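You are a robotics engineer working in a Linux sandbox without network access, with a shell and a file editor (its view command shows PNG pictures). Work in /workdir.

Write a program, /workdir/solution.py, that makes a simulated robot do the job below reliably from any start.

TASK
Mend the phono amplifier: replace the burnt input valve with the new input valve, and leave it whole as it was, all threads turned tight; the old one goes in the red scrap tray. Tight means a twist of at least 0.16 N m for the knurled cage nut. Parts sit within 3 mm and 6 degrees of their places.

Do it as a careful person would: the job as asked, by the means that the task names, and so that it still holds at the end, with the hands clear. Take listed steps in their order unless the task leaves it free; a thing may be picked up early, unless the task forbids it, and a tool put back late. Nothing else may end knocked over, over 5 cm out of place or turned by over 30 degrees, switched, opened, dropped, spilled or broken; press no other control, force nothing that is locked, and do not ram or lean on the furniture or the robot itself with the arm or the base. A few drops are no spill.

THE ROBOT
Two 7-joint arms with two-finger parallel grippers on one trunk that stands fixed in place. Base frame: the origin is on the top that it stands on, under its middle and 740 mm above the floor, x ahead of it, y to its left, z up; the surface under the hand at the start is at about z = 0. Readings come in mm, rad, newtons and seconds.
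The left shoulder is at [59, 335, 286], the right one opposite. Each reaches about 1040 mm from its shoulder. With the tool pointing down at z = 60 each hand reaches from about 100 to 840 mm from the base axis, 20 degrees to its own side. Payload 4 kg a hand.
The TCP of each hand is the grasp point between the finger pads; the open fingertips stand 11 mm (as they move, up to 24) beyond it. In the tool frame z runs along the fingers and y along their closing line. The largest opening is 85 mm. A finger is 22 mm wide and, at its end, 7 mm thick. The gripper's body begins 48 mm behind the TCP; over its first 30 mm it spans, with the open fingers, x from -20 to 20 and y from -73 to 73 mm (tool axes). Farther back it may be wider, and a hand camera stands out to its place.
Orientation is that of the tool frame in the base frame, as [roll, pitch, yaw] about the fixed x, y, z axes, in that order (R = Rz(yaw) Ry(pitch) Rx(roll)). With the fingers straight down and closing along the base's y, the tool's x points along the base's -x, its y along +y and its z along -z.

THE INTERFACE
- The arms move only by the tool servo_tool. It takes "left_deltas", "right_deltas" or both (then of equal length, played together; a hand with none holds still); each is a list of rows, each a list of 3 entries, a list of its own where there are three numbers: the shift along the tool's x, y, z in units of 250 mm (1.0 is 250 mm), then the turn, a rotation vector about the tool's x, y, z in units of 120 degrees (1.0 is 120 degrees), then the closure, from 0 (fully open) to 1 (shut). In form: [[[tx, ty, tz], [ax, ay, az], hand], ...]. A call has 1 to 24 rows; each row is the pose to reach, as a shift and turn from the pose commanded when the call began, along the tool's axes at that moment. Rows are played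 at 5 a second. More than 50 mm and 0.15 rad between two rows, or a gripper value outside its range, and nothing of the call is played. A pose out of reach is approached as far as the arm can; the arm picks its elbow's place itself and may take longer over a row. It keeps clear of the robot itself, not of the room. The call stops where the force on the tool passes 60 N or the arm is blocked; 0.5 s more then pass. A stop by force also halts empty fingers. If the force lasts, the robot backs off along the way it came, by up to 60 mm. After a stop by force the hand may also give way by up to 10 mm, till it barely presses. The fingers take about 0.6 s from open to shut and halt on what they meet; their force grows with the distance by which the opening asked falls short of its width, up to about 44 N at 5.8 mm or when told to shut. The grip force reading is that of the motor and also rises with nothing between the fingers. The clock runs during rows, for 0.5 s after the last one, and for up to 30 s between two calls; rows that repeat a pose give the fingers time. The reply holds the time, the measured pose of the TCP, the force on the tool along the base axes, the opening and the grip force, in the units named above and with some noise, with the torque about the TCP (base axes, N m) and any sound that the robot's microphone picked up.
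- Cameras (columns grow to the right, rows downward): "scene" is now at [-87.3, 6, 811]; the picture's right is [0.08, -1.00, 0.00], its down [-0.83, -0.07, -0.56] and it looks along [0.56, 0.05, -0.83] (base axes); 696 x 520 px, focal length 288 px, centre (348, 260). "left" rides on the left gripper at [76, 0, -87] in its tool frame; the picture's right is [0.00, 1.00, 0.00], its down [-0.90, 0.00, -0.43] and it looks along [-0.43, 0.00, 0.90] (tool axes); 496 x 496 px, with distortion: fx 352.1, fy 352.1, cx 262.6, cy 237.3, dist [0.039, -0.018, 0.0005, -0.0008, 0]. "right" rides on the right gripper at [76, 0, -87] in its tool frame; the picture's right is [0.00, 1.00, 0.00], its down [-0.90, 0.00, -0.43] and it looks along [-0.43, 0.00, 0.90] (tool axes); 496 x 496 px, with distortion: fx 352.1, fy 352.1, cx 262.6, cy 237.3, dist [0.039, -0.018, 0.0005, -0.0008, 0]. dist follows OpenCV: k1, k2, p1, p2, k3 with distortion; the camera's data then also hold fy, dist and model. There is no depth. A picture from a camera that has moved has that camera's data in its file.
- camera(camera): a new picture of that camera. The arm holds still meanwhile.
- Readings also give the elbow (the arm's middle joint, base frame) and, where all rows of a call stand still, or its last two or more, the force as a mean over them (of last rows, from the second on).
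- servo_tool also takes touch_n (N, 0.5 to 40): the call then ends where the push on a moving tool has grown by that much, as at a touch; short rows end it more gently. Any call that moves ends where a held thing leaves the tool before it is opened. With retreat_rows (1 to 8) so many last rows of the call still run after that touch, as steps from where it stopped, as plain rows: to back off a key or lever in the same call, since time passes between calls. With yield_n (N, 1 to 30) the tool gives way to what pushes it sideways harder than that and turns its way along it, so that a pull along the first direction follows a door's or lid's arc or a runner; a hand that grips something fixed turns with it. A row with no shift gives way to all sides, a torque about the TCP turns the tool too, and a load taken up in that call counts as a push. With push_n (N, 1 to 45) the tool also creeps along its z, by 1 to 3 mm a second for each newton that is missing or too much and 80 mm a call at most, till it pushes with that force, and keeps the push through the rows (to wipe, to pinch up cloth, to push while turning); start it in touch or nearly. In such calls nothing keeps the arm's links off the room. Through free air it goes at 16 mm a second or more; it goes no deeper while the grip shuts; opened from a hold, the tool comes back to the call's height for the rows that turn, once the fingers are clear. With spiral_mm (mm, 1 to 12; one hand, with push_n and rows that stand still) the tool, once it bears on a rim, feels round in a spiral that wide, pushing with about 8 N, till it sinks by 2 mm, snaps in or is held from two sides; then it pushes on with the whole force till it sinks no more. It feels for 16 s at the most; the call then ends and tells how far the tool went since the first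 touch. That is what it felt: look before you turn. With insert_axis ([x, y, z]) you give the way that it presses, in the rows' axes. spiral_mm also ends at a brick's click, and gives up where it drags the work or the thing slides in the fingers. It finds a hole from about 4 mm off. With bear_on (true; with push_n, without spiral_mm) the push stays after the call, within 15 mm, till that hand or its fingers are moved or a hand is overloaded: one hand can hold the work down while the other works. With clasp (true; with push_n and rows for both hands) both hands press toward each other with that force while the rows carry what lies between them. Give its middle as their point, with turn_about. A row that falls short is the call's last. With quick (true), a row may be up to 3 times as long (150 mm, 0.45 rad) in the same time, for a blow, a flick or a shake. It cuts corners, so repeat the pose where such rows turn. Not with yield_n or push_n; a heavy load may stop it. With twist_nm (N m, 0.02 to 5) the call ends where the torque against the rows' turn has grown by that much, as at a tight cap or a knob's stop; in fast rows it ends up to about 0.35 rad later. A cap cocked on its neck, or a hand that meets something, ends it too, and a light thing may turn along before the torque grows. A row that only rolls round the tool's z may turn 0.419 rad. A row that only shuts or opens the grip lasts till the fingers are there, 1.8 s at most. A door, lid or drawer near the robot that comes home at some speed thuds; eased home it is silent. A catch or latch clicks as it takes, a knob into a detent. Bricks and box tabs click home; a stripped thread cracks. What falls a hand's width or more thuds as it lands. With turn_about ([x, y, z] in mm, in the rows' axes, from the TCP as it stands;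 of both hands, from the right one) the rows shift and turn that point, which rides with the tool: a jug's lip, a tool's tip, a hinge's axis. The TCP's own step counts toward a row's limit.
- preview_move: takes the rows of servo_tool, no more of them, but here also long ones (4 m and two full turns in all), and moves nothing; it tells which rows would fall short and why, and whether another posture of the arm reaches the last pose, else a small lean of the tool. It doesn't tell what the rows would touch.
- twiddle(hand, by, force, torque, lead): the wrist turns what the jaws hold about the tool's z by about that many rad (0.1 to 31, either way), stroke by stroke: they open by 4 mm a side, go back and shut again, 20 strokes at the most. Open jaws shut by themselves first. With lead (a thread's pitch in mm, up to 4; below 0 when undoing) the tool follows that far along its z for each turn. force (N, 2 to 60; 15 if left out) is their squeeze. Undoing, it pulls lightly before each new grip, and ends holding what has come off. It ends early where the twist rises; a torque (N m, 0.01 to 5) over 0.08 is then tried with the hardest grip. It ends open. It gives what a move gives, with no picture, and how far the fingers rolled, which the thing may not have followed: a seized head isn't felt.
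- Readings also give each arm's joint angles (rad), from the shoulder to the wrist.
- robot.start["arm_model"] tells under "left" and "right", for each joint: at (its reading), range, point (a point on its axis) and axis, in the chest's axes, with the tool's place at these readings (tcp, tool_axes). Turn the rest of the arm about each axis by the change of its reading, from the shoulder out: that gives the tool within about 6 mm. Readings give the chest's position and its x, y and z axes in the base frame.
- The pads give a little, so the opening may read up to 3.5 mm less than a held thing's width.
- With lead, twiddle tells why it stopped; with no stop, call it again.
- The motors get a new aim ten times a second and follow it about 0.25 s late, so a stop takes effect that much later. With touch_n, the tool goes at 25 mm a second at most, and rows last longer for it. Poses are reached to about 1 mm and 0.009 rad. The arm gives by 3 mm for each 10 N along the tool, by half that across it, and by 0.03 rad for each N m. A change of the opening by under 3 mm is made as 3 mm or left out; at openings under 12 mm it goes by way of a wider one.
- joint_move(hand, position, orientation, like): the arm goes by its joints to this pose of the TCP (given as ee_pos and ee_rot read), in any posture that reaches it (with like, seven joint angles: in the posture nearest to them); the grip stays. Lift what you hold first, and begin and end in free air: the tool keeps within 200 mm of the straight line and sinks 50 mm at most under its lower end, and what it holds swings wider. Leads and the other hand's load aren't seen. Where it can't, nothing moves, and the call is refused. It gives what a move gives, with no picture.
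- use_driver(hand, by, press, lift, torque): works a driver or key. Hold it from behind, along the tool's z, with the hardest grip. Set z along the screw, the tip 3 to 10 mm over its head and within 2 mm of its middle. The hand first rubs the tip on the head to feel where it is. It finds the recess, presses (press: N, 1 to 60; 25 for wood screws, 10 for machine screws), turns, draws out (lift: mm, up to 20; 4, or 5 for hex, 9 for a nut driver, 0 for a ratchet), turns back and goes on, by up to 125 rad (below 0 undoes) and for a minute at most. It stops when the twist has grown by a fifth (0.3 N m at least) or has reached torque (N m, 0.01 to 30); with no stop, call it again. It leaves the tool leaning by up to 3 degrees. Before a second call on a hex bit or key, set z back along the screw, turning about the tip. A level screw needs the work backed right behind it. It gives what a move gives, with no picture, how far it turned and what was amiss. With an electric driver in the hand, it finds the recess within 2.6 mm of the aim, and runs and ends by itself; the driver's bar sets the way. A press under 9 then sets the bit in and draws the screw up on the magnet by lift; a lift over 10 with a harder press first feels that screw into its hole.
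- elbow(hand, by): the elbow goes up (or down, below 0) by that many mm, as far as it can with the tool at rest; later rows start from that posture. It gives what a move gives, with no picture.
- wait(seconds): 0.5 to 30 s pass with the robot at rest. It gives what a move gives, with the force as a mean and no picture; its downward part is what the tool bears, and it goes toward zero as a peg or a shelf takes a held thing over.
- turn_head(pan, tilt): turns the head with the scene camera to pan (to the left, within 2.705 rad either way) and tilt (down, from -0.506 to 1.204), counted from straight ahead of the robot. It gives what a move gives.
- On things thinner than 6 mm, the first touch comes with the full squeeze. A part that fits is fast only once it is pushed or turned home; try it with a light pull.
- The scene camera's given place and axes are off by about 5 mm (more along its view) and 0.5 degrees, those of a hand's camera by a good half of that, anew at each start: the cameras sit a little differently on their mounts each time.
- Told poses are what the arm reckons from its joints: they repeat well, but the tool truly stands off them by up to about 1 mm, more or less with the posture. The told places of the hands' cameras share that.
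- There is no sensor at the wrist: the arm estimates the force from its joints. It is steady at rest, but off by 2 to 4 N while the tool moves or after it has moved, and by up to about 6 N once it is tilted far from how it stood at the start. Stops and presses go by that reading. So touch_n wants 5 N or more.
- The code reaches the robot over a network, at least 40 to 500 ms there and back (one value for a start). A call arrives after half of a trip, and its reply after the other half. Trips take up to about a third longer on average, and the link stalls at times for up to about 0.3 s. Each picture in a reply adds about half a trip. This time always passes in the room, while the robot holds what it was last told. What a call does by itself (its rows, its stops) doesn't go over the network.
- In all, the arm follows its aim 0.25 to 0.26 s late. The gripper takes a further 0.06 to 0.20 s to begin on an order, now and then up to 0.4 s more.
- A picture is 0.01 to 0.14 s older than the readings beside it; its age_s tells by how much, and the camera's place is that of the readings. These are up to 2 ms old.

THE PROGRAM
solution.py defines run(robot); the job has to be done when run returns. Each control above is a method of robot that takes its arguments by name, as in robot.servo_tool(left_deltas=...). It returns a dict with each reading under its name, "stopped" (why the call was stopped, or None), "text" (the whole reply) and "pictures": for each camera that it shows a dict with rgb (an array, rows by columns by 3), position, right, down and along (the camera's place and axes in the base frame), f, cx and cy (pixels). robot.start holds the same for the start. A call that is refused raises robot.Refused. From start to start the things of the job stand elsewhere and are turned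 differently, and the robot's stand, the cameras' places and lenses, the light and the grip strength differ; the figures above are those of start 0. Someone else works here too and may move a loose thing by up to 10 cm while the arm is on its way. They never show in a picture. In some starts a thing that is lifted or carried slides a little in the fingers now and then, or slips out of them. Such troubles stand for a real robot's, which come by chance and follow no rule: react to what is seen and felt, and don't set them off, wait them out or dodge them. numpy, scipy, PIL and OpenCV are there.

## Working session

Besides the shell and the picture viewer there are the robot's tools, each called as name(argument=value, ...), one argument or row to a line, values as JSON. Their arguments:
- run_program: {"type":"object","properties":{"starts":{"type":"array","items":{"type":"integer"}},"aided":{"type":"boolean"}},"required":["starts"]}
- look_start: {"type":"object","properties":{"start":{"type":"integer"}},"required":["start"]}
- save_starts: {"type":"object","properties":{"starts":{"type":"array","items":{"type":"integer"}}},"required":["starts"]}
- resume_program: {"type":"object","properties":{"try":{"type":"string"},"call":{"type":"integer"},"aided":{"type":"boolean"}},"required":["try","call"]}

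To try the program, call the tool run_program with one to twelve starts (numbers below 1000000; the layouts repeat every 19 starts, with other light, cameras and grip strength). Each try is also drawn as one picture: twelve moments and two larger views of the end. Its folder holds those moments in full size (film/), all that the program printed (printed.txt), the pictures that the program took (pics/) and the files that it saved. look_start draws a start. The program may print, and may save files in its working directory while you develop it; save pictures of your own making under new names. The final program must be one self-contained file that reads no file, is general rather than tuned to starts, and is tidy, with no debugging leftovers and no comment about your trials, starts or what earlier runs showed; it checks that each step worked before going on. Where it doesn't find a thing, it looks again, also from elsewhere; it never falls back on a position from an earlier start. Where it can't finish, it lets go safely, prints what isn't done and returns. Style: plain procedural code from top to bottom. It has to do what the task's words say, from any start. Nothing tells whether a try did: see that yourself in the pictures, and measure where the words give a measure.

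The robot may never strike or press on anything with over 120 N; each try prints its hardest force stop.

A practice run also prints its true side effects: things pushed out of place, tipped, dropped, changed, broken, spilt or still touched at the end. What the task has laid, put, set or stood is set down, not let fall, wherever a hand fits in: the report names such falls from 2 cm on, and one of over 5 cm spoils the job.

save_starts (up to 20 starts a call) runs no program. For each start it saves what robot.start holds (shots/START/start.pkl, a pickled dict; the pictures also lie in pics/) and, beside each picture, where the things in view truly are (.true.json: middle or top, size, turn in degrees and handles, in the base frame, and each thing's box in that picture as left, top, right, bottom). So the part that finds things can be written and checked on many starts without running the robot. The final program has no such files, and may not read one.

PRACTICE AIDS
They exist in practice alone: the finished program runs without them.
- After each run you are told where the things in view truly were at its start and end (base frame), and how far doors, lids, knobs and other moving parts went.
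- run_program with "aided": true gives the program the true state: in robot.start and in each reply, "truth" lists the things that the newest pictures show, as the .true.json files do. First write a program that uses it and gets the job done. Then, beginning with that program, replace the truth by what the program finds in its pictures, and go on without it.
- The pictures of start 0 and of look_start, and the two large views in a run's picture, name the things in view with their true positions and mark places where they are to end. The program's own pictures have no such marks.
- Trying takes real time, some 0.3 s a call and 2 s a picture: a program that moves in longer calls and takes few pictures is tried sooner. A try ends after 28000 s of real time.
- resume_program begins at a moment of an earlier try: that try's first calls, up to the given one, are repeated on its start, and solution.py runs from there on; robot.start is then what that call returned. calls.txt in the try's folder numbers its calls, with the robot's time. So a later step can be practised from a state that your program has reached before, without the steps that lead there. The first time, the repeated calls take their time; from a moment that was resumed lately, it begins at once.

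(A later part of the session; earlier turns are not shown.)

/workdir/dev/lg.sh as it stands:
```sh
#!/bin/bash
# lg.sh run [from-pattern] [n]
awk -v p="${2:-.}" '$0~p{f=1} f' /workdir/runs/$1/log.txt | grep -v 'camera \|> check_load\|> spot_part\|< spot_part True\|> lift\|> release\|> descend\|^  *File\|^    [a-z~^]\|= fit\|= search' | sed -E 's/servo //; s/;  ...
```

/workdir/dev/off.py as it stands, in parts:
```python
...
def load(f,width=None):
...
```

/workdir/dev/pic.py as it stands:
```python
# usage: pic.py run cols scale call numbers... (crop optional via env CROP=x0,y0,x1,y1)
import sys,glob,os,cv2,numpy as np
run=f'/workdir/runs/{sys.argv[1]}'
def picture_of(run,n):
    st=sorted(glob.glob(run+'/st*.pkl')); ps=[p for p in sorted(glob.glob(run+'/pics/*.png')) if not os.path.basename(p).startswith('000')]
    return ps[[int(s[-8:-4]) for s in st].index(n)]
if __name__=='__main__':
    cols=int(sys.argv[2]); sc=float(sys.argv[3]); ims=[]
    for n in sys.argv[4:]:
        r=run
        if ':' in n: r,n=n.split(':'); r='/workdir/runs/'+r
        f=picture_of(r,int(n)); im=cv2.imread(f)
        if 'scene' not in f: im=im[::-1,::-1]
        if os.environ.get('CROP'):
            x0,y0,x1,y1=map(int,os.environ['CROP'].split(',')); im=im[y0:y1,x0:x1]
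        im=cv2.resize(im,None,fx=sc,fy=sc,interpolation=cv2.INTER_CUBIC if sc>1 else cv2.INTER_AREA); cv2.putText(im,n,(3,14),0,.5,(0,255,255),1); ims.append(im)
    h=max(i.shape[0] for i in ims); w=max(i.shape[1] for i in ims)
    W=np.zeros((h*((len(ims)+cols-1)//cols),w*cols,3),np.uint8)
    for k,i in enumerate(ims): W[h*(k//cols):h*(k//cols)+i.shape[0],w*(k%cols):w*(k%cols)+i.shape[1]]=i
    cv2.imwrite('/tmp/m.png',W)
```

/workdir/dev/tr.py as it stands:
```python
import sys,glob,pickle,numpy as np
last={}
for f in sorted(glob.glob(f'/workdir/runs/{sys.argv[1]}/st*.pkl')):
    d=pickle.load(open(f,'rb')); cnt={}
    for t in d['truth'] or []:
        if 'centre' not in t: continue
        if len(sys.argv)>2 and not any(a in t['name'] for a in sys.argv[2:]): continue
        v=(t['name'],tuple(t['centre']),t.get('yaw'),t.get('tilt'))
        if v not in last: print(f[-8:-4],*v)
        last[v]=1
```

```bash
cd /workdir/dev && python - <<'EOF'
import pickle,numpy as np
s=pickle.load(open('../shots/6/start.pkl','rb'))
for h in ('left','right'):
    m=s['arm_model'][h]
    print(h); 
    for k,v in m.items(): print(k,np.round(v,3).tolist())
print([k for k in s])
EOF
for s in 25; do grep ' r [0-9]\| r 0\|^ *> \(pick\|set_d\|calib\|surv\)' ../runs/018_start$s/log.txt | head -48 | sed -E 's/F \[[^]]*\] Tz [^ ]* //; s/, /,/g' | cut -c1-190; done
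```

```text
left
at [0.545, 0.135, -0.095, 1.399, 0.012, 1.609, 2.503]
range [[-3.054, 3.054], [-2.199, 2.199], [-3.054, 3.054], [0.035, 2.531], [-3.054, 3.054], [-2.042, 2.042], [-3.054, 3.054]]
point [[60.0, 330.0, -128.3], [62.8, 334.6, 0.0], [90.3, 325.3, 208.5], [110.7, 305.5, 417.0], [274.1, 176.2, 424.9], [359.0, 112.9, 428.8], [358.7, 112.7, 261.4]]
axis [[0.0, 0.0, -1.0], [0.519, 0.855, 0.0], [0.115, -0.07, 0.991], [0.597, 0.802, -0.013], [0.802, -0.596, 0.037], [0.596, 0.803, -0.001], [-0.001, -0.0, -1.0]]
 #3 t13 servo r 24  [304.0,-486.4,397.9][-176.9,0.1,-0.2] w 85.2 g 0.0 q [0.1,0.0,0.6] el86 
 #4 t15 servo r 7  [290.6,-590.2,401.0][132.0,-0.1,0.2] w 85.2 g 0.1 q [0.3,-0.0,0.0] el85 
 #5 t16 turn_ r 0 {'pan': 0.0,'tilt': 1.0} [290.5,-589.8,400.8][132.1,-0.1,0.2] w 85.2 g 0.0 q [0.3,-0.0,0.0] el85 
> calibrate right
 #7 t23 servo r 20  [460.9,-51.0,311.9][-144.6,-0.2,0.5] w 85.2 g 0.1 q [-0.5,0.2,-0.2] el62 
 #9 t28 servo r 15  [450.7,-36.0,232.3][105.9,-0.3,-0.2] w 85.2 g 0.1 q [-0.1,0.0,-2.0] el62 
 #11 t32 servo r 15  [437.3,-69.3,217.4][-144.8,-0.0,0.1] w 85.2 g 0.0 q [-0.5,0.3,-0.2] el62 
 #13 t36 servo r 15  [478.0,-66.8,233.1][-36.1,0.1,0.3] w 85.2 g 0.1 q [-1.0,0.6,1.5] el51 
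> calibrate left
 #15 t42 servo r 24  [304.7,-549.5,389.4][146.7,-0.0,-0.1] w 85.2 g 0.1 q [-0.2,0.0,0.1] el86 
 #16 t44 servo r 2  [289.8,-590.2,400.5][132.1,-0.0,-0.1] w 85.2 g 0.1 q [-0.2,0.0,0.0] el84 
 > survey 0.00
 > pick new valve (left,[15.9,0.0,-26.0][180.0,-90.0,180.0])
 > set_down [414.2,142.0,21.2][45.6,-90.0,0.0]
 > pick new valve (right,[16.5,0.0,-15.1][180.0,-44.2,0.0]^)
   #55 t127 servo r 24  [386.5,48.4,400.5][-148.5,39.6,-8.7] w 36.7 g 0.0 q [-1.4,-0.5,0.2] el75 
   #56 t132 servo r 12  [401.7,128.9,75.9][-134.8,46.2,0.1] w 36.7 g 0.1 q [-2.9,-0.0,-0.2] el47 
   #58 t136 servo r 4 {'touch_n': 9} [427.5,153.7,38.0][-134.8,46.1,0.2] w 36.7 g 0.0 q [-2.8,0.1,-0.4] el39 
   #60 t138 servo r 1  [427.3,153.5,38.1][-134.8,46.1,0.2] w 20.4 g 44.8 q [-2.8,0.1,-0.4] el39 
  #61 t140 servo r 6  [427.8,152.9,63.8][-134.8,46.1,0.1] w 20.4 g 44.7 q [-2.7,0.2,-0.5] el42 
 > set_down [322.7,-291.8,63.0][-44.4,-0.0,0.0]
  #63 t154 servo r 24  [348.2,-237.7,213.0][154.1,-35.1,-17.0] w 20.4 g 44.3 q [-1.9,2.4,-2.7] el45 
  #64 t156 servo r 9  [333.8,-303.0,72.2][135.3,-44.0,0.0] w 20.4 g 44.5 q [-2.0,2.3,-2.7] el24 
  #65 t158 elbow r 0 {'by': 119.17452729736539} [333.9,-303.1,72.5][135.4,-44.1,-0.0] w 20.4 g 44.5 q [-2.4,2.5,-2.9] el36 ['right hand out of reach,approached as far as the arm can: row 1']
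   #67 t162 servo r 13 {'touch_n': 6} [334.9,-303.7,44.9][135.3,-44.3,-0.0] w 20.4 g 45.0 q [-2.1,2.3,-2.7] el22 ["stopped in row 12 (right hand): the force on the tool changed by as much as
  #68 t163 servo r 1  [335.0,-303.7,45.9][135.5,-44.3,0.0] w 20.4 g 45.0 q [-2.1,2.3,-2.7] el22 
   #69 t164 servo r 1  [334.6,-303.5,45.7][135.9,-44.2,-0.1] w 36.4 g 0.1 q [-2.1,2.3,-2.7] el22 
   #70 t166 servo r 4  [362.1,-330.8,85.3][135.8,-44.2,-0.1] w 36.4 g 0.1 q [-2.0,2.3,-2.7] el24 
 > pick first nut (right,[0.0,0.0,14.0][58.2,-0.0,0.0]^)
   #72 t168 servo r 11  [383.3,-223.3,149.6][117.5,-20.2,6.5] w 39.3 g 0.1 q [-1.3,2.1,-3.1] el16 ['right hand out of reach,approached as far as the arm can: row 6 (row 6: joint 6,7 at its e
   #73 t169 servo r 5  [383.3,-223.4,149.6][117.6,-20.4,6.4] w 39.3 g 0.0 q [-1.3,2.1,-3.1] el16 ['right hand out of reach,approached as far as the arm can: row 1 (row 1: joint 6,7 at its en
 #74 t170 servo r 1  [383.3,-223.4,149.5][117.6,-20.4,6.4] w 39.3 g 0.1 q [-1.3,2.1,-3.1] el16 
 #75 t171 servo r 6  [381.8,-224.5,161.9][117.7,-20.2,5.9] w 39.3 g 0.1 q [-1.3,2.1,-3.1] el18 ['right hand out of reach,approached as far as the arm can: row 3 (row 3: joint 6,7 at its end 
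 > survey
  #76 t175 servo r 16  [286.9,-192.5,304.8][-147.7,-0.0,-0.1] w 85.2 g 0.1 q [-1.0,2.5,-2.1] el48 
  #78 t177 servo r 6  [407.7,-64.5,303.3][-142.3,-0.2,0.1] w 85.2 g 0.1 q [-1.4,2.3,-2.3] el40 
  #80 t180 servo r 6  [526.8,56.7,304.0][-139.9,-0.1,-0.1] w 85.2 g 0.0 q [-1.6,2.0,-2.7] el31 
  #82 t181 servo r 3  [582.3,124.1,299.0][-138.9,17.1,0.3] w 85.2 g 0.1 q [-1.6,1.9,-2.7] el31 
  #83 t184 elbow r 0 {'by': 89.7938267354433} [582.5,124.6,299.4][-138.9,17.3,0.3] w 85.2 g 0.1 q [-2.7,2.8,-3.0] el45 
 > pick first nut (right,[0.0,0.0,14.0][58.3,-0.0,0.0]^)
   #85 t189 servo r 19  [516.0,31.7,265.4][177.5,8.0,-7.6] w 38.8 g 0.1 q [-1.0,1.5,-3.1] el15 ['right hand out of reach,approached as far as the arm can: row 8 (row 8: joint 6,7 at its end 
   #86 t190 servo r 12  [513.8,28.3,264.5][176.5,8.0,-7.7] w 38.8 g 0.0 q [-1.0,1.5,-3.1] el15 ['right hand out of reach,approached as far as the arm can: row 1 (row 1: joint 6,7 at its end 
 #87 t190 servo r 1  [513.9,28.2,264.4][176.5,7.9,-7.6] w 38.8 g 0.1 q [-1.0,1.5,-3.1] el15 
 > survey
  #88 t193 servo r 7  [580.7,120.1,299.3][-138.8,17.1,-0.0] w 84.8 g 0.1 q [-1.3,1.6,-2.6] el24 
  #89 t196 elbow r 0 {'by': 133.26852331441899} [581.0,119.5,299.6][-138.9,17.3,-0.1] w 84.8 g 0.0 q [-2.7,2.8,-2.9] el46 
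  #91 t198 servo r 3  [524.4,53.8,304.0][-140.1,0.4,0.2] w 84.8 g 0.0 q [-2.4,2.6,-2.9] el42 
  #93 t200 servo r 6  [404.9,-69.0,303.6][-142.6,-0.0,-0.5] w 84.8 g 0.1 q [-1.9,2.6,-2.6] el57 Traceback (most recent call last):
  File "<stdin>", line 6, in <module>
    return _wrapfunc(a, 'round', decimals=decimals, out=out)
    return _wrapit(obj, method, *args, **kwds)
    result = getattr(arr, method)(*args, **kwds)
numpy._core._exceptions._UFuncOutputCastingError: Cannot cast ufunc 'multiply' output from dtype('float64') to dtype('bool') with casting rule 'same_kind'
```

```bash
cd /workdir/dev && for s in 28 29; do echo == $s; grep ' l [0-9]\|^ *> \(pick\|set_d\|calib\|surv\)' ../runs/018_start$s/log.txt | grep -v 'l 1 \|l 23' | head -36 | sed -E 's/F \[[^]]*\] Tz [^ ]* //; s/, /,/g' | cut -c1-150; done; head -5 ../runs/018_start28/calls.txt | cut -c1-300
```

```text
== 28
 #1 t6 servo l 24  [300.3,496.1,394.1][176.5,-0.0,0.3] w 85.3 g 0.1 q [0.3,0.0,0.6] el86 
 #2 t8 servo l 7  [289.8,590.0,401.5][-131.5,0.1,-0.3] w 85.3 g 0.0 q [0.5,-0.0,0.0] el84 
> calibrate right
> calibrate left
 #20 t61 servo l 15  [594.6,7.1,232.5][37.8,0.2,0.0] w 85.3 g 0.0 q [-0.5,0.4,1.8] el40 
 #22 t65 servo l 15  [554.6,11.0,217.9][146.8,0.2,0.2] w 85.3 g 0.1 q [-0.1,0.1,-0.0] el48 
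 #24 t69 servo l 15  [571.7,-24.8,232.8][-104.2,0.2,0.0] w 85.3 g 0.0 q [0.3,-0.2,-1.8] el42 
 > survey 0.00
  #26 t75 servo l 19  [514.8,-150.3,299.3][133.2,17.1,-0.1] w 85.3 g 0.1 q [-0.2,0.1,-0.1] el52 
  #28 t77 servo l 5  [550.4,-17.8,304.6][144.6,5.9,0.1] w 85.3 g 0.1 q [-0.1,0.1,-0.0] el53 
  #30 t79 servo l 6  [573.2,141.4,303.9][159.0,0.5,0.3] w 85.3 g 0.0 q [-0.0,0.0,0.0] el56 
  #32 t82 servo l 7  [568.9,324.6,304.1][179.2,-0.0,0.2] w 85.3 g 0.1 q [0.1,-0.0,0.0] el62 
 #34 t89 servo l 7  [583.2,345.1,143.8][127.7,-0.2,-0.2] w 85.3 g 0.1 q [-0.1,0.1,0.9] el52 
 #36 t93 servo l 14  [583.5,315.3,144.1][-128.6,-0.0,0.2] w 85.3 g 0.1 q [0.3,-0.2,-0.7] el52 
 > pick new valve (left,[15.9,0.0,-26.0][180.0,-90.0,180.0])
   #38 t96 servo l 8  [594.1,330.0,92.5][178.1,-0.3,-0.3] w 26.6 g 0.1 q [0.1,-0.0,0.1] el47 
   #40 t100 servo l 4 {'touch_n': 9} [592.6,329.3,36.7][176.9,0.3,0.3] w 26.6 g 0.0 q [0.0,-0.1,0.1] el42 
  #43 t104 servo l 6  [592.4,329.4,62.0][176.9,0.3,0.2] w 20.5 g 45.0 q [0.0,-0.0,0.1] el45 
 > set_down [505.9,-185.3,21.2][106.6,-90.0,0.0]
  #45 t120 servo l 24  [496.0,-155.7,181.8][106.6,1.8,0.2] w 20.5 g 44.7 q [-0.3,0.2,0.4] el37 
  #46 t121 servo l 5  [498.0,-155.1,61.6][106.6,1.5,-0.5] w 20.5 g 44.8 q [-0.2,0.2,0.3] el30 
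   #48 t125 servo l 13 {'touch_n': 6} [497.8,-157.2,37.2][106.6,1.3,0.1] w 20.5 g 44.7 q [-0.2,0.2,0.3] el28 ["stopped in row 11 (left hand): the forc
   #51 t129 servo l 4  [497.1,-155.8,93.3][106.6,1.3,0.1] w 36.7 g 0.0 q [-0.2,0.2,0.3] el32 
 > pick new valve (right,[15.9,0.0,-26.0][-63.4,90.0,116.6])
   #53 t132 servo l 8  [490.0,-129.4,331.6][111.0,1.4,0.2] w 36.7 g 0.0 q [-0.2,0.2,0.3] el40 
   #54 t138 servo l 24  [321.4,484.5,401.4][-149.2,-0.1,0.1] w 36.7 g 0.0 q [0.4,0.0,-0.0] el86 
   #55 t140 servo l 4  [290.4,590.6,401.0][-132.3,-0.1,-0.0] w 36.7 g 0.0 q [0.6,-0.0,0.1] el84 
 > set_down [500.5,-197.9,21.2][-58.4,-90.0,0.0]
 > pick new valve (left,[16.5,0.0,-15.1][180.0,-44.2,0.0]^)
   #72 t185 servo l 24  [455.3,-43.5,400.6][141.9,35.7,14.0] w 36.7 g 0.0 q [-0.2,-0.3,0.3] el81 
   #73 t189 servo l 14  [489.5,-177.4,76.5][118.4,45.7,0.1] w 36.7 g 0.1 q [-0.5,-0.2,0.6] el39 
   #75 t193 servo l 4 {'touch_n': 9} [508.8,-214.8,37.7][121.7,45.7,0.2] w 36.7 g 0.1 q [-0.4,-0.2,0.6] el33 
  #78 t197 servo l 6  [508.9,-214.6,62.5][121.7,45.7,0.2] w 20.5 g 44.8 q [-0.4,-0.3,0.6] el36 
 > set_down [406.0,137.1,63.0][-88.4,-0.0,0.0]
  #80 t207 servo l 24  [406.9,120.5,120.9][91.9,-44.0,-0.4] w 20.5 g 44.7 q [0.3,0.3,0.7] el39 
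  #81 t208 servo l 2  [406.6,120.6,72.9][91.5,-44.3,0.1] w 20.5 g 45.1 q [0.3,0.2,0.6] el34 
== 29
 #1 t5 servo l 24  [304.3,487.9,397.5][176.7,0.1,0.3] w 85.3 g 0.0 q [0.1,0.0,0.6] el87 
 #2 t8 servo l 7  [290.3,589.9,400.5][-131.7,-0.0,-0.3] w 85.3 g 0.1 q [0.3,-0.0,0.0] el84 
> calibrate left
 #7 t23 servo l 22  [411.7,-31.2,313.7][134.3,-0.1,-0.0] w 85.3 g 0.0 q [-0.6,0.3,-0.2] el59 
 #9 t28 servo l 15  [447.3,-6.5,233.0][27.2,-0.0,-0.2] w 85.3 g 0.0 q [-1.0,0.6,1.5] el48 
 #11 t32 servo l 15  [409.6,3.2,217.4][136.6,0.1,-0.1] w 85.3 g 0.0 q [-0.6,0.3,-0.3] el59 
 #13 t36 servo l 15  [418.5,-35.0,233.6][-114.5,-0.1,0.4] w 85.3 g 0.0 q [-0.1,0.0,-2.0] el59 
> calibrate right
 #15 t42 servo l 22  [291.8,590.3,400.2][-131.7,-0.1,0.1] w 85.3 g 0.0 q [0.6,-0.0,0.1] el84 
 > survey 0.00
 > pick new valve (left,[15.9,0.0,-26.0][-63.4,90.0,116.6])
   #42 t103 servo l 4 {'touch_n': 9} [355.7,217.7,37.0][69.9,0.1,-0.0] w 30.9 g 0.0 q [-0.0,0.0,1.5] el58 
  #45 t107 servo l 6  [356.1,217.5,62.1][69.9,0.1,-0.0] w 20.4 g 48.6 q [-0.0,0.0,1.5] el63 
 > set_down [398.7,-178.1,21.2][-43.7,-90.0,0.0]
  #47 t118 servo l 24  [417.6,-194.5,118.4][136.5,-0.0,-0.1] w 20.4 g 48.6 q [0.1,-0.1,-0.2] el36 
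  #48 t119 servo l 2  [417.0,-197.0,62.5][136.5,0.1,-0.1] w 20.4 g 48.4 q [0.1,-0.1,-0.2] el32 
   #50 t122 servo l 13 {'touch_n': 6} [417.3,-195.1,37.4][135.9,0.3,0.2] w 20.4 g 49.1 q [0.1,-0.1,-0.1] el31 ["stopped in row 11 (left hand): the for
   #53 t126 servo l 4  [417.3,-194.6,92.9][136.0,0.2,0.2] w 36.8 g 0.1 q [0.1,-0.1,-0.2] el35 
 > pick new valve (left,[16.5,0.0,-15.1][180.0,-44.2,0.0]^)
   #55 t129 servo l 8  [378.5,-161.2,93.5][138.1,46.0,-0.1] w 36.8 g 0.2 q [0.5,-0.1,-0.4] el47 
   #58 t133 servo l 4 {'touch_n': 9} [412.9,-191.0,37.8][135.5,45.8,0.3] w 36.8 g 0.2 q [0.4,-0.0,-0.4] el38 
  #61 t137 servo l 6  [412.1,-190.5,63.4][135.1,46.2,-0.2] w 20.4 g 48.9 q [0.4,-0.0,-0.4] el41 
 > set_down [591.4,-130.0,63.0][76.3,-0.0,0.0]
  #63 t148 servo l 24  [571.0,-123.5,151.0][-125.9,-37.9,19.0] w 20.4 g 49.2 q [-0.5,-0.4,-1.2] el36 
  #64 t150 servo l 7  [595.9,-114.7,72.4][-103.6,-44.5,0.0] w 20.4 g 48.8 q [-0.4,-0.5,-1.4] el24 
   #66 t154 servo l 13 {'touch_n': 6} [595.8,-112.0,45.4][-104.0,-43.6,0.3] w 20.4 g 49.0 q [-0.4,-0.5,-1.4] el23 ["stopped in row 11 (left hand): the
   #69 t158 servo l 4  [604.3,-75.5,85.7][-104.0,-43.6,0.3] w 35.9 g 0.0 q [-0.4,-0.5,-1.4] el27 
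 > pick first nut (left,[0.0,0.0,14.0][-124.7,-0.0,0.0]^)
   #71 t160 servo l 8  [593.9,-71.8,209.4][-134.9,-34.2,18.8] w 39.3 g 0.0 q [-0.4,-0.4,-1.2] el38 
   #72 t162 servo l 8  [574.0,-64.6,210.2][179.6,-7.3,28.2] w 39.3 g 0.1 q [-0.5,-0.1,-0.5] el40 
   #73 t168 servo l 24  [513.6,-39.1,209.7][31.4,-0.0,-0.0] w 39.3 g 0.0 q [-0.9,0.6,1.5] el40 
   #75 t171 servo l 4 {'touch_n': 9} [512.8,-41.9,154.6][32.0,0.4,-0.2] w 39.3 g 0.1 q [-0.9,0.7,1.5] el37 
   #86 t263 twidd l 0 {'by': -20,'lead': -0.8,'force': 30} [512.6,-40.9,164.6][-38.4,-0.4,0.3] w 22.1 g 48.8 q [0.4,-0.3,-3.0] el45 ['fingers rolled: 
  #87 t266 servo l 10  [512.9,-40.8,200.1][-38.4,-0.4,0.3] w 22.1 g 48.7 q [0.4,-0.3,-3.0] el47 
  > set_down [253.7,-20.1,23.2][-103.7,-0.0,0.0]
   #89 t274 servo l 24  [273.3,-21.4,199.7][146.4,-0.5,-0.2] w 22.1 g 49.2 q [-0.4,0.2,-0.6] el68 
1 5.5 s servo_tool
2 7.7 s servo_tool
3 13.2 s servo_tool
4 16.0 s servo_tool
5 17.4 s turn_head
```

```bash
cd /workdir/dev && for s in 28 29; do echo == $s; grep ' l [0-9]\|^ *> \(pick\|set_d\|calib\|surv\)' ../runs/018_start$s/log.txt | grep -v 'l 23' | sed -n '34,75p' | sed -E 's/F \[[^]]*\] Tz [^ ]* //; s/, /,/g' | cut -c1-${W:-130} | tail -n +8 | head -24; done;  grep -n 'twidd' ../runs/018_start29/log.txt | cut -c1-600; python - <<'EOF'
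import pickle,numpy as np
s=pickle.load(open('../shots/6/start.pkl','rb'))
for h in ('left','right'):
    m=s['arm_model'][h]
    for k,v in m.items():
        if h=='right' or k not in('at','range','point','axis'): print(h,k,v)
print([k for k in s]); print(s['chest position'],s['left_ee_pos'],s['left_joint angles'])
EOF
```

```text
== 28
   #83 t212 servo l 13 {'touch_n': 6} [407.0,118.4,45.4][91.5,-44.2,0.1] w 20.5 g 44.5 q [0.3,0.2,0.6] el31 ["stopped in row 13 (l
  #84 t213 servo l 1  [407.0,119.7,46.3][91.6,-44.3,0.1] w 20.5 g 44.5 q [0.3,0.2,0.6] el31 
   #85 t214 servo l 1  [407.1,119.5,46.3][91.6,-44.2,0.1] w 36.0 g 0.0 q [0.3,0.2,0.6] el31 
   #86 t216 servo l 4  [407.3,80.9,86.1][91.6,-44.1,0.0] w 36.0 g 0.1 q [0.3,0.2,0.6] el33 
 > pick first nut (right,[0.0,0.0,14.0][24.2,-0.0,0.0]^)
   #88 t219 servo l 8  [369.0,244.5,186.1][139.4,-21.1,-21.5] w 36.0 g 0.1 q [0.6,0.2,0.2] el64 
   #89 t223 servo l 17  [290.0,588.5,401.0][-131.7,0.3,-0.0] w 36.4 g 0.1 q [1.6,0.3,-0.3] el76 
  > set_down [569.0,-178.4,23.2][-178.4,-0.0,0.0]
 > pick second nut (left,[0.0,0.0,14.0][-26.7,-0.0,0.0]^)
   #115 t358 servo l 24  [600.0,98.5,217.3][53.5,-0.1,0.1] w 39.2 g 0.0 q [1.8,1.0,1.2] el30 
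   #116 t359 elbow l 0 {'by': 99.28362396734889} [600.0,98.4,218.3][53.6,-0.1,0.0] w 39.2 g 0.1 q [1.9,0.9,1.3] el35 ['left hand o
   #117 t360 servo l 1  [607.7,87.8,212.5][49.7,0.1,-0.1] w 39.2 g 0.0 q [1.6,1.2,1.3] el25 ['left hand out of reach,approached as
   #118 t361 servo l 1  [607.6,87.8,212.7][49.7,0.1,-0.1] w 39.2 g 0.0 q [1.6,1.2,1.3] el25 ['left hand out of reach,approached as
 #119 t362 servo l 1  [607.6,87.8,212.6][49.7,0.1,-0.1] w 39.2 g 0.0 q [1.6,1.2,1.3] el25 
 > survey
  #120 t367 servo l 18  [564.4,319.9,304.3][178.1,0.1,0.3] w 85.3 g 0.0 q [1.8,0.8,-0.5] el46 
  #122 t369 servo l 7  [568.2,134.9,302.4][159.0,-0.1,-0.5] w 85.3 g 0.1 q [1.8,0.8,-0.5] el42 
  #124 t371 servo l 6  [560.1,71.9,304.8][152.8,2.7,0.3] w 85.3 g 0.1 q [1.7,1.0,-0.6] el37 ['left hand out of reach,approached as
  #125 t372 servo l 3  [559.7,71.1,304.4][152.9,2.7,0.4] w 85.3 g 0.0 q [1.6,1.0,-0.6] el36 ['left hand out of reach,approached as
 #126 t373 servo l 1  [559.7,71.1,304.4][152.9,2.7,0.4] w 85.3 g 0.1 q [1.6,1.0,-0.6] el36 
 > survey
  #127 t376 servo l 9  [564.7,320.8,304.6][178.4,-0.0,-0.0] w 85.3 g 0.2 q [1.5,0.9,-0.7] el38 
  #128 t379 elbow l 0 {'by': 113.0117313603676} [564.7,320.3,304.1][178.3,-0.0,-0.1] w 85.3 g 0.1 q [2.6,0.3,-0.2] el61 
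  #130 t381 servo l 7  [567.7,135.8,304.4][158.5,-0.1,0.3] w 85.3 g 0.0 q [2.3,0.5,-0.3] el51 
== 29
   #86 t263 twidd l 0 {'by': -20,'lead': -0.8,'force': 30} [512.6,-40.9,164.6][-38.4,-0.4,0.3] w 22.1 g 48.8 q [0.4,-0.3,-3.0] el4
  #87 t266 servo l 10  [512.9,-40.8,200.1][-38.4,-0.4,0.3] w 22.1 g 48.7 q [0.4,-0.3,-3.0] el47 
  > set_down [253.7,-20.1,23.2][-103.7,-0.0,0.0]
   #89 t274 servo l 24  [273.3,-21.4,199.7][146.4,-0.5,-0.2] w 22.1 g 49.2 q [-0.4,0.2,-0.6] el68 
   #90 t276 servo l 8  [253.4,-20.3,62.0][131.7,-0.9,0.0] w 22.1 g 48.8 q [-0.3,0.3,-0.5] el55 
    #92 t279 servo l 13 {'touch_n': 6} [253.9,-19.6,37.9][131.3,0.2,0.0] w 22.1 g 48.7 q [-0.3,0.4,-0.6] el52 ["stopped in row 10 
   #93 t280 servo l 1  [253.9,-20.2,39.4][131.3,0.2,0.0] w 22.1 g 49.2 q [-0.3,0.4,-0.6] el52 
    #94 t281 servo l 1  [254.0,-20.1,39.5][131.3,0.2,0.0] w 39.3 g 0.1 q [-0.3,0.4,-0.6] el52 
    #95 t283 servo l 4  [253.7,-19.9,94.5][131.3,0.3,0.0] w 39.3 g 0.1 q [-0.4,0.3,-0.5] el59 
 > pick second nut (left,[0.0,0.0,14.0][-131.3,-0.0,0.0]^)
   #97 t287 servo l 19  [351.3,30.2,208.8][24.9,-0.0,-0.3] w 39.3 g 0.1 q [-0.9,0.5,1.5] el61 
   #99 t290 servo l 4 {'touch_n': 9} [350.9,29.7,154.5][25.0,-0.0,-0.2] w 39.3 g 0.1 q [-0.8,0.5,1.4] el57 
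   #101 t292 servo l 1  [350.8,29.4,154.5][25.1,-0.0,-0.3] w 23.9 g 48.6 q [-0.8,0.5,1.4] el57 
   #110 t378 twidd l 0 {'by': -20,'lead': -0.8,'force': 30} [349.4,29.1,163.9][-24.9,-0.2,0.2] w 22.1 g 48.3 q [0.9,-0.5,-3.0] el5
  #111 t380 servo l 10  [349.8,29.0,181.3][-24.8,-0.3,0.2] w 0.0 g 36.9 q [1.2,-0.6,-2.9] el55 ['stopped in row 8 (left hand): the
 #113 t381 servo l 1  [349.9,29.0,181.3][-24.9,-0.2,0.2] w 14.7 g 0.0 q [1.2,-0.6,-2.9] el55 
 #114 t383 servo l 6  [349.3,29.2,221.7][-24.9,-0.2,0.2] w 14.7 g 0.0 q [1.3,-0.6,-2.9] el56 
 > survey 0.00
  #115 t388 servo l 24  [228.8,171.1,294.2][158.7,0.2,0.3] w 85.3 g 0.0 q [0.8,0.3,-0.8] el71 
  #116 t390 servo l 3  [213.5,188.2,303.6][136.4,0.1,-0.2] w 85.3 g 0.0 q [0.8,0.3,-0.6] el65 
  #118 t392 servo l 6  [340.2,68.1,303.3][136.5,-0.3,0.1] w 85.3 g 0.0 q [1.8,0.4,-0.4] el67 
  #120 t394 servo l 6  [382.5,28.4,304.5][136.6,-0.1,0.1] w 85.3 g 0.0 q [1.7,0.7,-0.6] el50 ['left hand out of reach,approached a
  #121 t394 servo l 3  [384.7,27.4,304.9][136.9,0.3,0.1] w 85.3 g 0.2 q [1.7,0.7,-0.6] el50 ['left hand out of reach,approached as
 #122 t395 servo l 1  [384.7,27.4,304.8][136.9,0.3,0.1] w 85.3 g 0.0 q [1.7,0.7,-0.6] el50 
289:   #86 t263 twidd l 0 {'by': -20, 'lead': -0.8, 'force': 30} [512.6, -40.9, 164.6][-38.4, -0.4, 0.3] F [1.8, 1.0, -0.5] Tz -0.01 w 22.1 g 48.8 q [0.4, -0.3, -3.0] el45 ['fingers rolled: -8.203', 'strokes: 3', 'stopped: it has come off its thread and is still held']
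354:   #110 t378 twidd l 0 {'by': -20, 'lead': -0.8, 'force': 30} [349.4, 29.1, 163.9][-24.9, -0.2, 0.2] F [0.3, 1.2, -0.4] Tz 0.04 w 22.1 g 48.3 q [0.9, -0.5, -3.0] el58 ['fingers rolled: -8.552', 'strokes: 3', 'stopped: it has come off its thread and is still held']
left slides [False, False, False, False, False, False, False]
left tcp [358.6, 112.7, 119.3]
left tool_axes [[-1.0, 0.0002, 0.0009], [0.0002, 1.0, -0.0002], [-0.0009, -0.0002, -1.0]]
right at [0.50789, 0.09355, -0.09023, 1.39993, 0.00803, 1.64864, 2.54434]
right range [[-3.05433, 3.05433], [-2.19911, 2.19911], [-3.05433, 3.05433], [0.03491, 2.53073], [-3.05433, 3.05433], [-2.04204, 2.04204], [-3.05433, 3.05433]]
right point [[60.0, -330.0, -128.3], [62.6, -334.7, 0.0], [82.9, -330.7, 209.5], [96.5, -315.9, 419.0], [264.7, -193.8, 435.2], [352.0, -134.3, 443.5], [351.8, -134.1, 276.0]]
right axis [[0.0, 0.0, 1.0], [-0.4863, 0.8738, 0.0], [-0.0816, -0.0454, -0.9956], [-0.5626, 0.8267, 0.0084], [-0.8246, -0.5604, -0.0776], [-0.5622, 0.827, 0.0004], [0.0003, -0.0003, 1.0]]
right slides [False, False, False, False, False, False, False]
right tcp [351.8, -134.1, 134.0]
right tool_axes [[-1.0, 0.0002, 0.0003], [0.0002, 1.0, 0.0003], [-0.0003, 0.0003, -1.0]]
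['stopped', 'text', 'clock', 'left_ee_pos', 'left_ee_rot', 'left_force', 'left_wrist_torque', 'left_width', 'left_gripper_force', 'left_joint angles', 'left_elbow', 'right_ee_pos', 'right_ee_rot', 'right_force', 'right_wrist_torque', 'right_width', 'right_gripper_force', 'right_joint angles', 'right_elbow', 'chest position', 'chest axes', 'head pan, tilt', 'pictures', 'arm_model']
[-0.0, 0.2, 285.9] [358.8, 112.7, 404.9] [0.546, 0.134, -0.094, 1.4, 0.012, 1.609, 2.503]
```

```bash
cd /workdir/dev && grep -n '#111 \|#87 ' ../runs/018_start29/log.txt | cut -c1-700; python tr.py 018_start29 nut | tail -8;  for s in 21 22 24 27 34 35; do grep -h 'come off\|rose to\|twiddle' ../runs/018_start$s/log.txt | sed -E 's/.*(by.: -?20).*\}/\1/; s/F \[[^]]*\]//' | cut -c1-220; done | head -40
```

```text
290:  #87 t266 servo l 10  [512.9, -40.8, 200.1][-38.4, -0.4, 0.3] F [0.4, 0.7, -1.4] Tz -0.07 w 22.1 g 48.7 q [0.4, -0.3, -3.0] el47 
355:  #111 t380 servo l 10  [349.8, 29.0, 181.3][-24.8, -0.3, 0.2] F [-1.3, 0.0, -0.9] Tz 0.06 w 0.0 g 36.9 q [1.2, -0.6, -2.9] el55 ['stopped in row 8 (left hand): the held thing left the tool; the commanded pose is now the measured one']
0006 knurled cage nut (513.0, -41.0, 134.0) 156.0 0
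0006 knurled cage nut (352.0, 30.0, 134.0) 156.0 0
0088 knurled cage nut (513.0, -40.0, 179.0) -106.0 0
0091 knurled cage nut (253.0, -20.0, 41.0) 64.0 1
0096 knurled cage nut (254.0, -20.0, 17.0) 64.0 0
0112 knurled cage nut (350.0, 29.0, 139.0) -138.0 0
by': -20 [217.4, -167.9, 165.4][-61.3, -0.5, -0.3]  Tz 0.02 w 22.3 g 40.7 q [0.6, -0.4, -3.0] el51 ['fingers rolled: -8.378', 'strokes: 3', 'stopped: it has come off its thread and is still held']
by': -20 [391.7, -141.9, 164.3][-54.1, -0.1, -0.0]  Tz -0.13 w 22.0 g 40.8 q [0.4, -0.3, -3.0] el46 ['fingers rolled: -8.203', 'strokes: 3', 'stopped: it has come off its thread and is still held']
by': 20 [392.1, -141.9, 154.0][58.1, -0.4, 0.0]  Tz -0.07 w 36.5 g 0.1 q [0.1, -0.1, 1.2] el46 ['fingers rolled: 3.944', 'strokes: 3', 'stopped: the twist at the wrist rose to the torque asked for']
by': 20 [217.5, -168.0, 155.1][24.8, -0.0, 0.1]  Tz 0.05 w 36.5 g 0.1 q [0.0, -0.0, 1.5] el53 ['fingers rolled: 4.119', 'strokes: 3', 'stopped: the twist at the wrist rose to the torque asked for']
by': -20 [545.7, -52.9, 165.2][-47.6, 0.2, -0.1]  Tz 0.17 w 21.9 g 41.0 q [0.3, -0.2, -2.8] el40 ['fingers rolled: -8.029', 'strokes: 3', 'stopped: it has come off its thread and is still held']
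by': -20 [548.8, 123.9, 164.1][-2.0, 0.2, -0.1]  Tz 0.12 w 24.0 g 41.0 q [0.9, -0.6, -3.0] el44 ['fingers rolled: -8.552', 'strokes: 3', 'stopped: it has come off its thread and is still held']
by': 20 [549.5, 123.4, 154.7][114.6, -0.8, -0.4]  Tz 0.09 w 35.1 g 0.0 q [0.3, -0.2, 0.9] el51 ['fingers rolled: 3.456', 'strokes: 3', 'stopped: the twist at the wrist rose to the torque asked for']
by': 20 [546.0, -52.7, 154.5][83.6, -0.2, 0.0]  Tz 0.02 w 36.3 g 0.1 q [0.2, -0.2, 1.1] el40 ['fingers rolled: 3.805', 'strokes: 3', 'stopped: the twist at the wrist rose to the torque asked for']
by': -20 [248.6, -228.2, 166.9][-70.4, 0.1, 0.3]  Tz -0.1 w 23.9 g 50.0 q [0.4, -0.3, -3.0] el44 ['fingers rolled: -8.203', 'strokes: 3', 'stopped: it has come off its thread and is still held']
by': -20 [387.2, -121.0, 164.7][-43.1, -0.6, 0.0]  Tz 0.04 w 23.5 g 49.8 q [0.7, -0.5, -3.0] el46 ['fingers rolled: -8.378', 'strokes: 3', 'stopped: it has come off its thread and is still held']
by': 20 [387.4, -120.9, 154.1][71.2, 0.2, -0.2]  Tz 0.04 w 34.0 g 0.1 q [-0.4, 0.3, 0.8] el47 ['fingers rolled: 5.201', 'strokes: 4', 'stopped: the twist at the wrist rose to the torque asked for']
by': 20 [248.2, -227.0, 154.5][74.5, -0.0, 0.1]  Tz -0.03 w 35.3 g 0.1 q [0.3, -0.2, 0.7] el44 ['fingers rolled: 3.299', 'strokes: 3', 'stopped: the twist at the wrist rose to the torque asked for']
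by': -20 [283.0, -225.6, 164.7][-67.3, -0.3, 0.0]  Tz -0.32 w 22.0 g 41.8 q [0.3, -0.3, -3.0] el43 ['fingers rolled: -8.203', 'strokes: 3', 'stopped: it has come off its thread and is still held']
by': -20 [345.7, -61.4, 164.9][-32.4, 0.1, -0.2]  Tz -0.17 w 22.4 g 41.5 q [0.9, -0.6, -3.0] el50 ['fingers rolled: -8.552', 'strokes: 3', 'stopped: it has come off its thread and is still held']
by': 20 [346.2, -61.1, 155.3][144.3, 0.1, -0.2]  Tz 0.01 w 34.4 g 0.0 q [0.2, -0.1, -0.2] el57 ['fingers rolled: 0.035', 'strokes: 2', 'stopped: the twist at the wrist rose to the torque asked for']
by': 20 [281.6, -224.5, 155.3][152.7, 0.6, -0.3]  Tz -0.02 w 34.4 g 0.1 q [0.1, -0.1, -0.7] el44 ['fingers rolled: 0.017', 'strokes: 2', 'stopped: the twist at the wrist rose to the torque asked for']
by': -20 [313.7, -120.9, 163.4][10.9, -0.2, -0.1]  Tz -0.16 w 22.1 g 46.7 q [-0.1, 0.0, 2.6] el75 ['fingers rolled: -7.679', 'strokes: 3', 'stopped: it has come off its thread and is still held']
by': -20 [485.4, -83.3, 164.2][52.5, 0.3, -0.7]  Tz -0.18 w 22.1 g 46.8 q [-1.0, 0.7, 3.0] el46 ['fingers rolled: -8.552', 'strokes: 3', 'stopped: it has come off its thread and is still held']
by': -20 [399.7, -157.7, 165.0][-53.7, -0.1, 0.4]  Tz -0.09 w 22.0 g 48.0 q [0.4, -0.3, -3.0] el44 ['fingers rolled: -8.203', 'strokes: 3', 'stopped: it has come off its thread and is still held']
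by': -20 [537.2, -47.8, 164.7][-47.3, -0.3, 0.3]  Tz -0.11 w 22.0 g 48.1 q [0.2, -0.2, -2.9] el42 ['fingers rolled: -8.029', 'strokes: 3', 'stopped: it has come off its thread and is still held']
```

```bash
cd /workdir/dev && W=170 ./lg.sh 018_start33 "> overview" 200 | grep -v '^ *#' | head -30;  grep '= fit\|= search' ../runs/018_start33/log.txt | cut -c1-200 | head -40; ls ../runs/018_start33/st*.pkl | head -20 | xargs -n1 basename | tr '\n' ' '
```

```text
> overview 0.00 1.00
> calibrate right
> calibrate left
> find_part new valve
 > survey 0.00
  = measure amp ([348.2,-141.9,0.1][7.4,0,0],0.45) 
  = measure amp ([347,-141.9,0.1][6.9,0,0],0.50) 
  !! Trouble the amplifier's outline isn't clear
> recover
> find_part new valve
 > survey 0.00
  = measure amp ([347.1,-141.8,0.2][6.9,0,0],0.50) 
  = measure amp ([348.3,-141.3,0][7.7,0,0],0.41) 
  !! Trouble the amplifier's outline isn't clear
> recover
> find_part new valve
 > survey 0.00
  = measure amp ([348.2,-141.4,0][7.5,0,0],0.47) 
  = measure amp ([347.4,-141.7,0.2][7,0,0],0.50) 
  !! Trouble the amplifier's outline isn't clear
> recover
> find_part new valve
 > survey 0.00
  = measure amp ([347.4,-141.6,0.2][7,0,0],0.52) 
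  = measure amp ([347.9,-141.1,0][7.5,0,0],0.44) 
  !! Trouble the amplifier's outline isn't clear
> recover
> find_part new valve
 > survey 0.00
  = measure amp ([348.3,-141.4,0][7.6,0,0],0.43) 
 = search ((0.21,[435.0, -25.0, 0.0][45.0, -0.0, 0.0])) 
 = search ((0.74,[604.7, 167.3, 0.0][45.0, -0.0, 0.0])) 
 = search ((1.00,[344.5, -155.1, 0.0][9.0, -0.0, 0.0])) 
 = search ((0.87,[348.0, -141.7, 0.0][9.0, -0.0, 0.0])) 
 = fit ([-0.289, -0.513, 1.069, 0.003, 0.006, -0.001, -0.431, -2.452, -0.014, -0.266, -0.106],0.90) 
 = fit ([-0.038, 0.037, -0.11, 0.0, 0.001, 0.0, 0.161, -0.226, -0.0, -0.238, -0.071],0.90) 
 = fit ([-3.002, 1.464, 0.825, 0.0, -0.0, 0.002, -2.436, 2.241, -0.001, -0.26, -0.078],0.90) 
 = fit ([-0.051, 0.078, 0.002, 0.0, 0.0, 0.0, 0.02, 0.023, 0.0, -0.263, -0.074],0.90) 
 = fit ([-0.054, 0.552, 0.099, 0.005, -0.002, 0.002, 0.06, 0.205, -0.006, -0.227, -0.051],0.90) 
 = fit ([0.088, -0.046, -0.023, 0.002, -0.001, -0.0, -0.012, 0.013, -0.002, -0.254, -0.049],0.91) 
 = fit ([0.135, -0.163, 0.06, -0.002, -0.0, -0.0, 0.11, -0.058, 0.002, -0.234, -0.047],0.90) 
 = fit ([0.027, -0.053, 0.008, -0.001, 0.0, -0.0, 0.005, -0.002, 0.001, -0.238, -0.045],0.90) 
 = search ((0.85,[350.1, -148.0, 0.0][9.0, -0.0, 0.0])) 
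 = fit ([0.028, 0.212, -2.874, 0.001, 0.003, -0.006, -1.229, 3.402, -0.012, -0.228, 0.017],0.88) 
 = fit ([-0.024, -0.04, 0.036, 0.0, 0.001, -0.001, -0.232, 0.107, -0.0, -0.216, 0.01],0.89) 
 = fit ([-0.093, 1.245, 0.543, 0.0, 0.001, -0.0, -0.762, 1.242, 0.0, -0.185, 0.013],0.88) 
 = fit ([0.028, 0.076, 0.04, -0.0, -0.0, 0.0, -0.007, 0.011, 0.0, -0.191, 0.019],0.89) 
 = fit ([1.25, -0.644, -0.058, 0.013, -0.007, -0.003, -0.177, 0.322, -0.015, -0.183, -0.023],0.88) 
 = fit ([0.193, 0.013, 0.014, 0.006, -0.002, 0.0, -0.071, 0.024, -0.006, -0.204, -0.035],0.88) 
 = fit ([0.213, 0.131, -0.063, 0.001, -0.001, 0.001, 0.058, -0.055, -0.002, -0.216, 0.004],0.88) 
 = fit ([0.003, 0.005, -0.003, 0.001, -0.0, -0.0, -0.015, 0.021, -0.001, -0.24, -0.013],0.89) 
  = fit ([1.282, 1.489, 0.079, 0.009],0.45) 
  = search ((0.83,[352.3, -141.7, 0.0][9.0, -0.0, 0.0])) cpu1.0
  = fit ([-5.242, -0.188, 0.149, -0.037],0.50) 
  = fit ([-5.119, -0.17, 0.19, -0.036],0.50) 
  = search ((0.84,[350.1, -143.8, 0.0][6.0, -0.0, 0.0])) cpu1.1
  = fit ([-1.812, 2.481, -0.013, 0.03],0.41) 
  = fit ([-1.937, 2.367, 0.024, 0.026],0.47) 
  = search ((0.84,[352.3, -141.7, 0.0][9.0, -0.0, 0.0])) cpu1.1
  = fit ([-4.858, -0.001, 0.243, -0.035],0.50) 
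  = fit ([-4.903, 0.093, 0.24, -0.035],0.52) 
  = search ((0.83,[350.1, -143.8, 0.0][6.0, -0.0, 0.0])) cpu1.1
  = fit ([-2.203, 2.672, 0.045, 0.026],0.44) 
  = fit ([-1.835, 2.415, 0.003, 0.027],0.43) 
  = search ((0.84,[352.3, -141.7, 0.0][9.0, -0.0, 0.0])) cpu1.1
  = fit ([-4.98, 0.062, 0.159, -0.035],0.49) 
  = fit ([-4.94, 0.009, 0.172, -0.035],0.50) 
  = search ((0.84,[352.3, -141.7, 0.0][9.0, -0.0, 0.0])) cpu1.1
  = fit ([-4.962, 0.008, 0.176, -0.035],0.49) 
st0006.pkl st0008.pkl st0011.pkl st0013.pkl st0015.pkl st0020.pkl st0022.pkl st0024.pkl st0026.pkl st0028.pkl st0030.pkl st0032.pkl st0034.pkl st0037.pkl st0039.pkl st0041.pkl st0043.pkl st0046.pkl st0048.pkl st0050.pkl 
```

```bash
cd /workdir/dev && grep '^ *#' ../runs/018_start33/log.txt | grep -v camera | head -24 | sed -E 's/F \[[^]]*\] Tz [^ ]* //; s/, /,/g' | cut -c1-150; tail -1 ../runs/018_start33/log.txt; for s in 20 21 22 24 25 27 28 29 34 35; do tail -1 ../runs/018_start$s/log.txt | sed 's/, /,/g' | cut -c1-130; done
```

```text
 #1 t5 servo l 24  [345.8,472.1,386.4][176.7,-0.2,0.3] w 85.3 g 0.1 q [0.2,-0.0,0.5] el90 
 #2 t8 servo l 7  [290.6,590.9,400.1][-131.8,0.3,0.0] w 85.3 g 0.1 q [0.4,-0.0,0.0] el85 
 #3 t13 servo r 24  [318.2,-536.3,404.3][-176.6,-0.0,-0.2] w 85.3 g 0.0 q [1.6,-0.2,1.0] el80 
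 #4 t15 servo r 7  [290.0,-589.9,399.7][131.6,0.1,-0.1] w 85.3 g 0.1 q [1.7,-0.4,0.5] el68 
 #5 t16 turn_ r 0 {'pan': 0.0,'tilt': 1.0} [289.9,-590.0,399.8][131.9,0.1,-0.0] w 85.3 g 0.1 q [1.7,-0.4,0.5] el68 
 #7 t22 servo r 16  [343.6,-138.8,311.5][-145.5,-0.1,0.2] w 85.3 g 0.0 q [2.0,-0.7,0.9] el46 
 #9 t27 servo r 15  [340.8,-112.9,233.7][106.0,-0.1,0.2] w 85.3 g 0.0 q [2.0,-0.9,-0.8] el30 
 #10 t30 elbow r 0 {'by': 200.07982324025687} [341.1,-112.7,233.9][106.1,-0.0,0.0] w 85.3 g 0.0 q [0.9,-0.2,-1.7] el75 
 #12 t34 servo r 15  [322.5,-147.5,217.9][-144.3,-0.0,0.1] w 85.3 g 0.1 q [0.5,-0.1,0.1] el81 
 #14 t38 servo r 15  [361.8,-144.4,233.3][-35.8,0.1,0.1] w 85.3 g 0.0 q [0.3,-0.1,2.0] el79 
 #16 t44 servo r 24  [295.3,-556.0,385.9][146.4,-0.4,0.0] w 85.3 g 0.1 q [0.9,-0.0,0.2] el86 
 #17 t45 servo r 2  [290.3,-589.6,399.2][131.9,-0.1,-0.1] w 85.3 g 0.1 q [1.0,-0.1,0.1] el83 
 #18 t51 servo l 24  [342.5,-101.3,319.9][126.1,0.3,-0.1] w 85.3 g 0.0 q [-0.6,0.3,-0.3] el59 
 #19 t52 servo l 1  [344.6,-128.8,313.3][121.6,-0.3,0.1] w 85.3 g 0.0 q [-0.6,0.3,-0.2] el54 
 #21 t57 servo l 15  [368.8,-130.6,233.1][12.4,0.2,-0.1] w 85.3 g 0.0 q [-1.0,0.6,1.5] el44 
 #23 t61 servo l 15  [331.5,-110.6,218.1][121.7,-0.0,-0.3] w 85.3 g 0.1 q [-0.5,0.3,-0.2] el55 
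 #25 t65 servo l 15  [331.2,-151.1,232.5][-129.8,-0.0,0.0] w 85.3 g 0.0 q [-0.1,0.0,-2.0] el54 
  #27 t69 servo l 17  [266.7,-224.1,304.7][110.6,5.6,-0.3] w 85.3 g 0.1 q [-0.6,0.4,-0.2] el51 
  #29 t72 servo l 6  [409.3,-122.9,303.7][127.2,-0.2,0.1] w 85.3 g 0.1 q [-0.5,0.3,-0.2] el50 
  #31 t74 servo l 6  [533.8,2.3,304.8][145.1,-0.0,0.1] w 85.3 g 0.1 q [-0.4,0.3,-0.1] el50 
  #33 t76 servo l 6  [633.0,142.1,305.8][161.5,5.7,0.2] w 85.3 g 0.1 q [-0.3,0.2,-0.1] el51 
 #35 t78 servo l 1  [632.7,141.9,305.8][161.5,5.7,-0.0] w 85.3 g 0.1 q [-0.3,0.2,-0.1] el51 
  #36 t79 servo l 1  [634.6,141.5,304.8][161.5,5.6,-0.0] w 85.3 g 0.0 q [-0.3,0.2,-0.1] el51 
  #38 t81 servo l 6  [532.6,2.2,304.3][144.9,0.2,-0.3] w 85.3 g 0.2 q [-0.4,0.3,-0.1] el50 
mounts {'left': '[1.6, 1.0, -2.4][1.3, -0.4, -0.5]', 'right': '[-3.2, 1.3, 2.0][0.5, 0.3, 0.1]', 'scene': '[0.0, 0.0, 0.0][0.0, -0.0, 0.0]'}
mounts {'left': '[-1.5,3.7,-1.4][-0.1,0.2,-0.0]','right': '[-1.6,3.1,0.3][-0.3,0.3,0.0]','scene': '[0.0,0.0,0.0][0.0,-0.0,0.0]'}
mounts {'left': '[-0.2,2.6,-4.7][-0.6,0.1,-0.1]','right': '[2.2,1.3,4.1][0.6,0.0,-0.2]','scene': '[0.0,0.0,0.0][0.0,-0.0,0.0]'}
mounts {'left': '[3.7,1.1,-5.4][-0.2,0.0,0.2]','right': '[-0.1,-0.5,-3.4][0.1,0.1,-0.3]','scene': '[0.0,0.0,0.0][0.0,-0.0,0.0]'}
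mounts {'left': '[0.8,1.5,1.7][-0.3,-0.0,0.1]','right': '[-1.4,-2.0,-0.7][-0.4,0.2,-0.3]','scene': '[0.0,0.0,0.0][0.0,-0.0,0.0]'}
mounts {'left': '[2.1,0.3,1.4][-0.0,-0.1,-0.1]','right': '[-0.5,-4.1,4.6][-0.2,0.1,-0.1]','scene': '[0.0,0.0,0.0][0.0,-0.0,0.0]'}
mounts {'left': '[4.7,0.2,2.0][0.0,0.1,-0.3]','right': '[-1.5,0.5,-1.1][0.2,0.5,0.1]','scene': '[0.0,0.0,0.0][0.0,-0.0,0.0]'}
mounts {'left': '[-2.0,1.5,-2.0][-0.3,-0.3,-0.2]','right': '[-4.5,-1.8,-5.5][0.3,-0.1,-0.0]','scene': '[0.0,0.0,0.0][0.0,-0.0,0.0]
mounts {'left': '[-1.2,1.7,-1.4][0.0,-0.2,-0.2]','right': '[-0.3,-0.9,-6.3][0.2,0.1,0.1]','scene': '[0.0,0.0,0.0][0.0,-0.0,0.0]'}
mounts {'left': '[-0.5,1.2,-5.9][-0.5,0.1,0.1]','right': '[-1.3,-1.5,-1.7][-0.3,-0.0,-0.1]','scene': '[0.0,0.0,0.0][0.0,-0.0,0.0]'
mounts {'left': '[-0.3,2.8,-5.5][-0.6,0.1,0.0]','right': '[-0.4,1.4,-2.0][-0.4,0.2,0.1]','scene': '[0.0,0.0,0.0][0.0,-0.0,0.0]'}
```

```bash
cd /workdir/dev && W=150 ./lg.sh 018_start20 "#79 " 200 | grep 'match_ly\|grasp\|Trouble' | head -20; grep camera ../runs/018_start20/log.txt | awk '{print $1}' | tr '\n' ' '; python pic.py 018_start20 3 0.9 63 68 70 82 93 104
```

```text
  > grasp new valve left [15.9,0,-26][180,-90,180]
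    = match_lying new valve [269.3,-273.6,21.2][-80,-90,0] 
   !! Trouble the new valve has moved
  > grasp new valve left [16.5,0,-15.1][180,-44.2,0]^
    = match_lying new valve [278.8,-316.7,21.2][106.5,-90,0] 
   !! Trouble the new valve has moved
  > grasp new valve left [15.9,0,-26][180,-90,180]
    = match_lying new valve [269,-273.7,21.2][-80,-90,0] 
   !! Trouble the new valve has moved
  > grasp new valve left [16.5,0,-15.1][180,-44.2,0]^
    = match_lying new valve [278.9,-316.2,21.2][106.5,-90,0] 
   !! Trouble the new valve has moved
#6 #8 #10 #12 #15 #19 #22 #24 #26 #28 #30 #32 #34 #36 #38 #40 #44 #46 #48 #50 #52 #54 #56 #58 #61 #63 #68 #70 #74 #76 #78 #80 #83 #87 #89 #91 #93 #96 #100 #102 #104 #106 #109 #113 #115 #117 #119 #122 Traceback (most recent call last):
  File "/workdir/dev/pic.py", line 12, in <module>
    f=picture_of(r,int(n)); im=cv2.imread(f)
  File "/workdir/dev/pic.py", line 6, in picture_of
    return ps[[int(s[-8:-4]) for s in st].index(n)]
              ~~~~~~~~~~~~~~~~~~~~~~~~~~~~~~~~~^^^
ValueError: 82 is not in list
```

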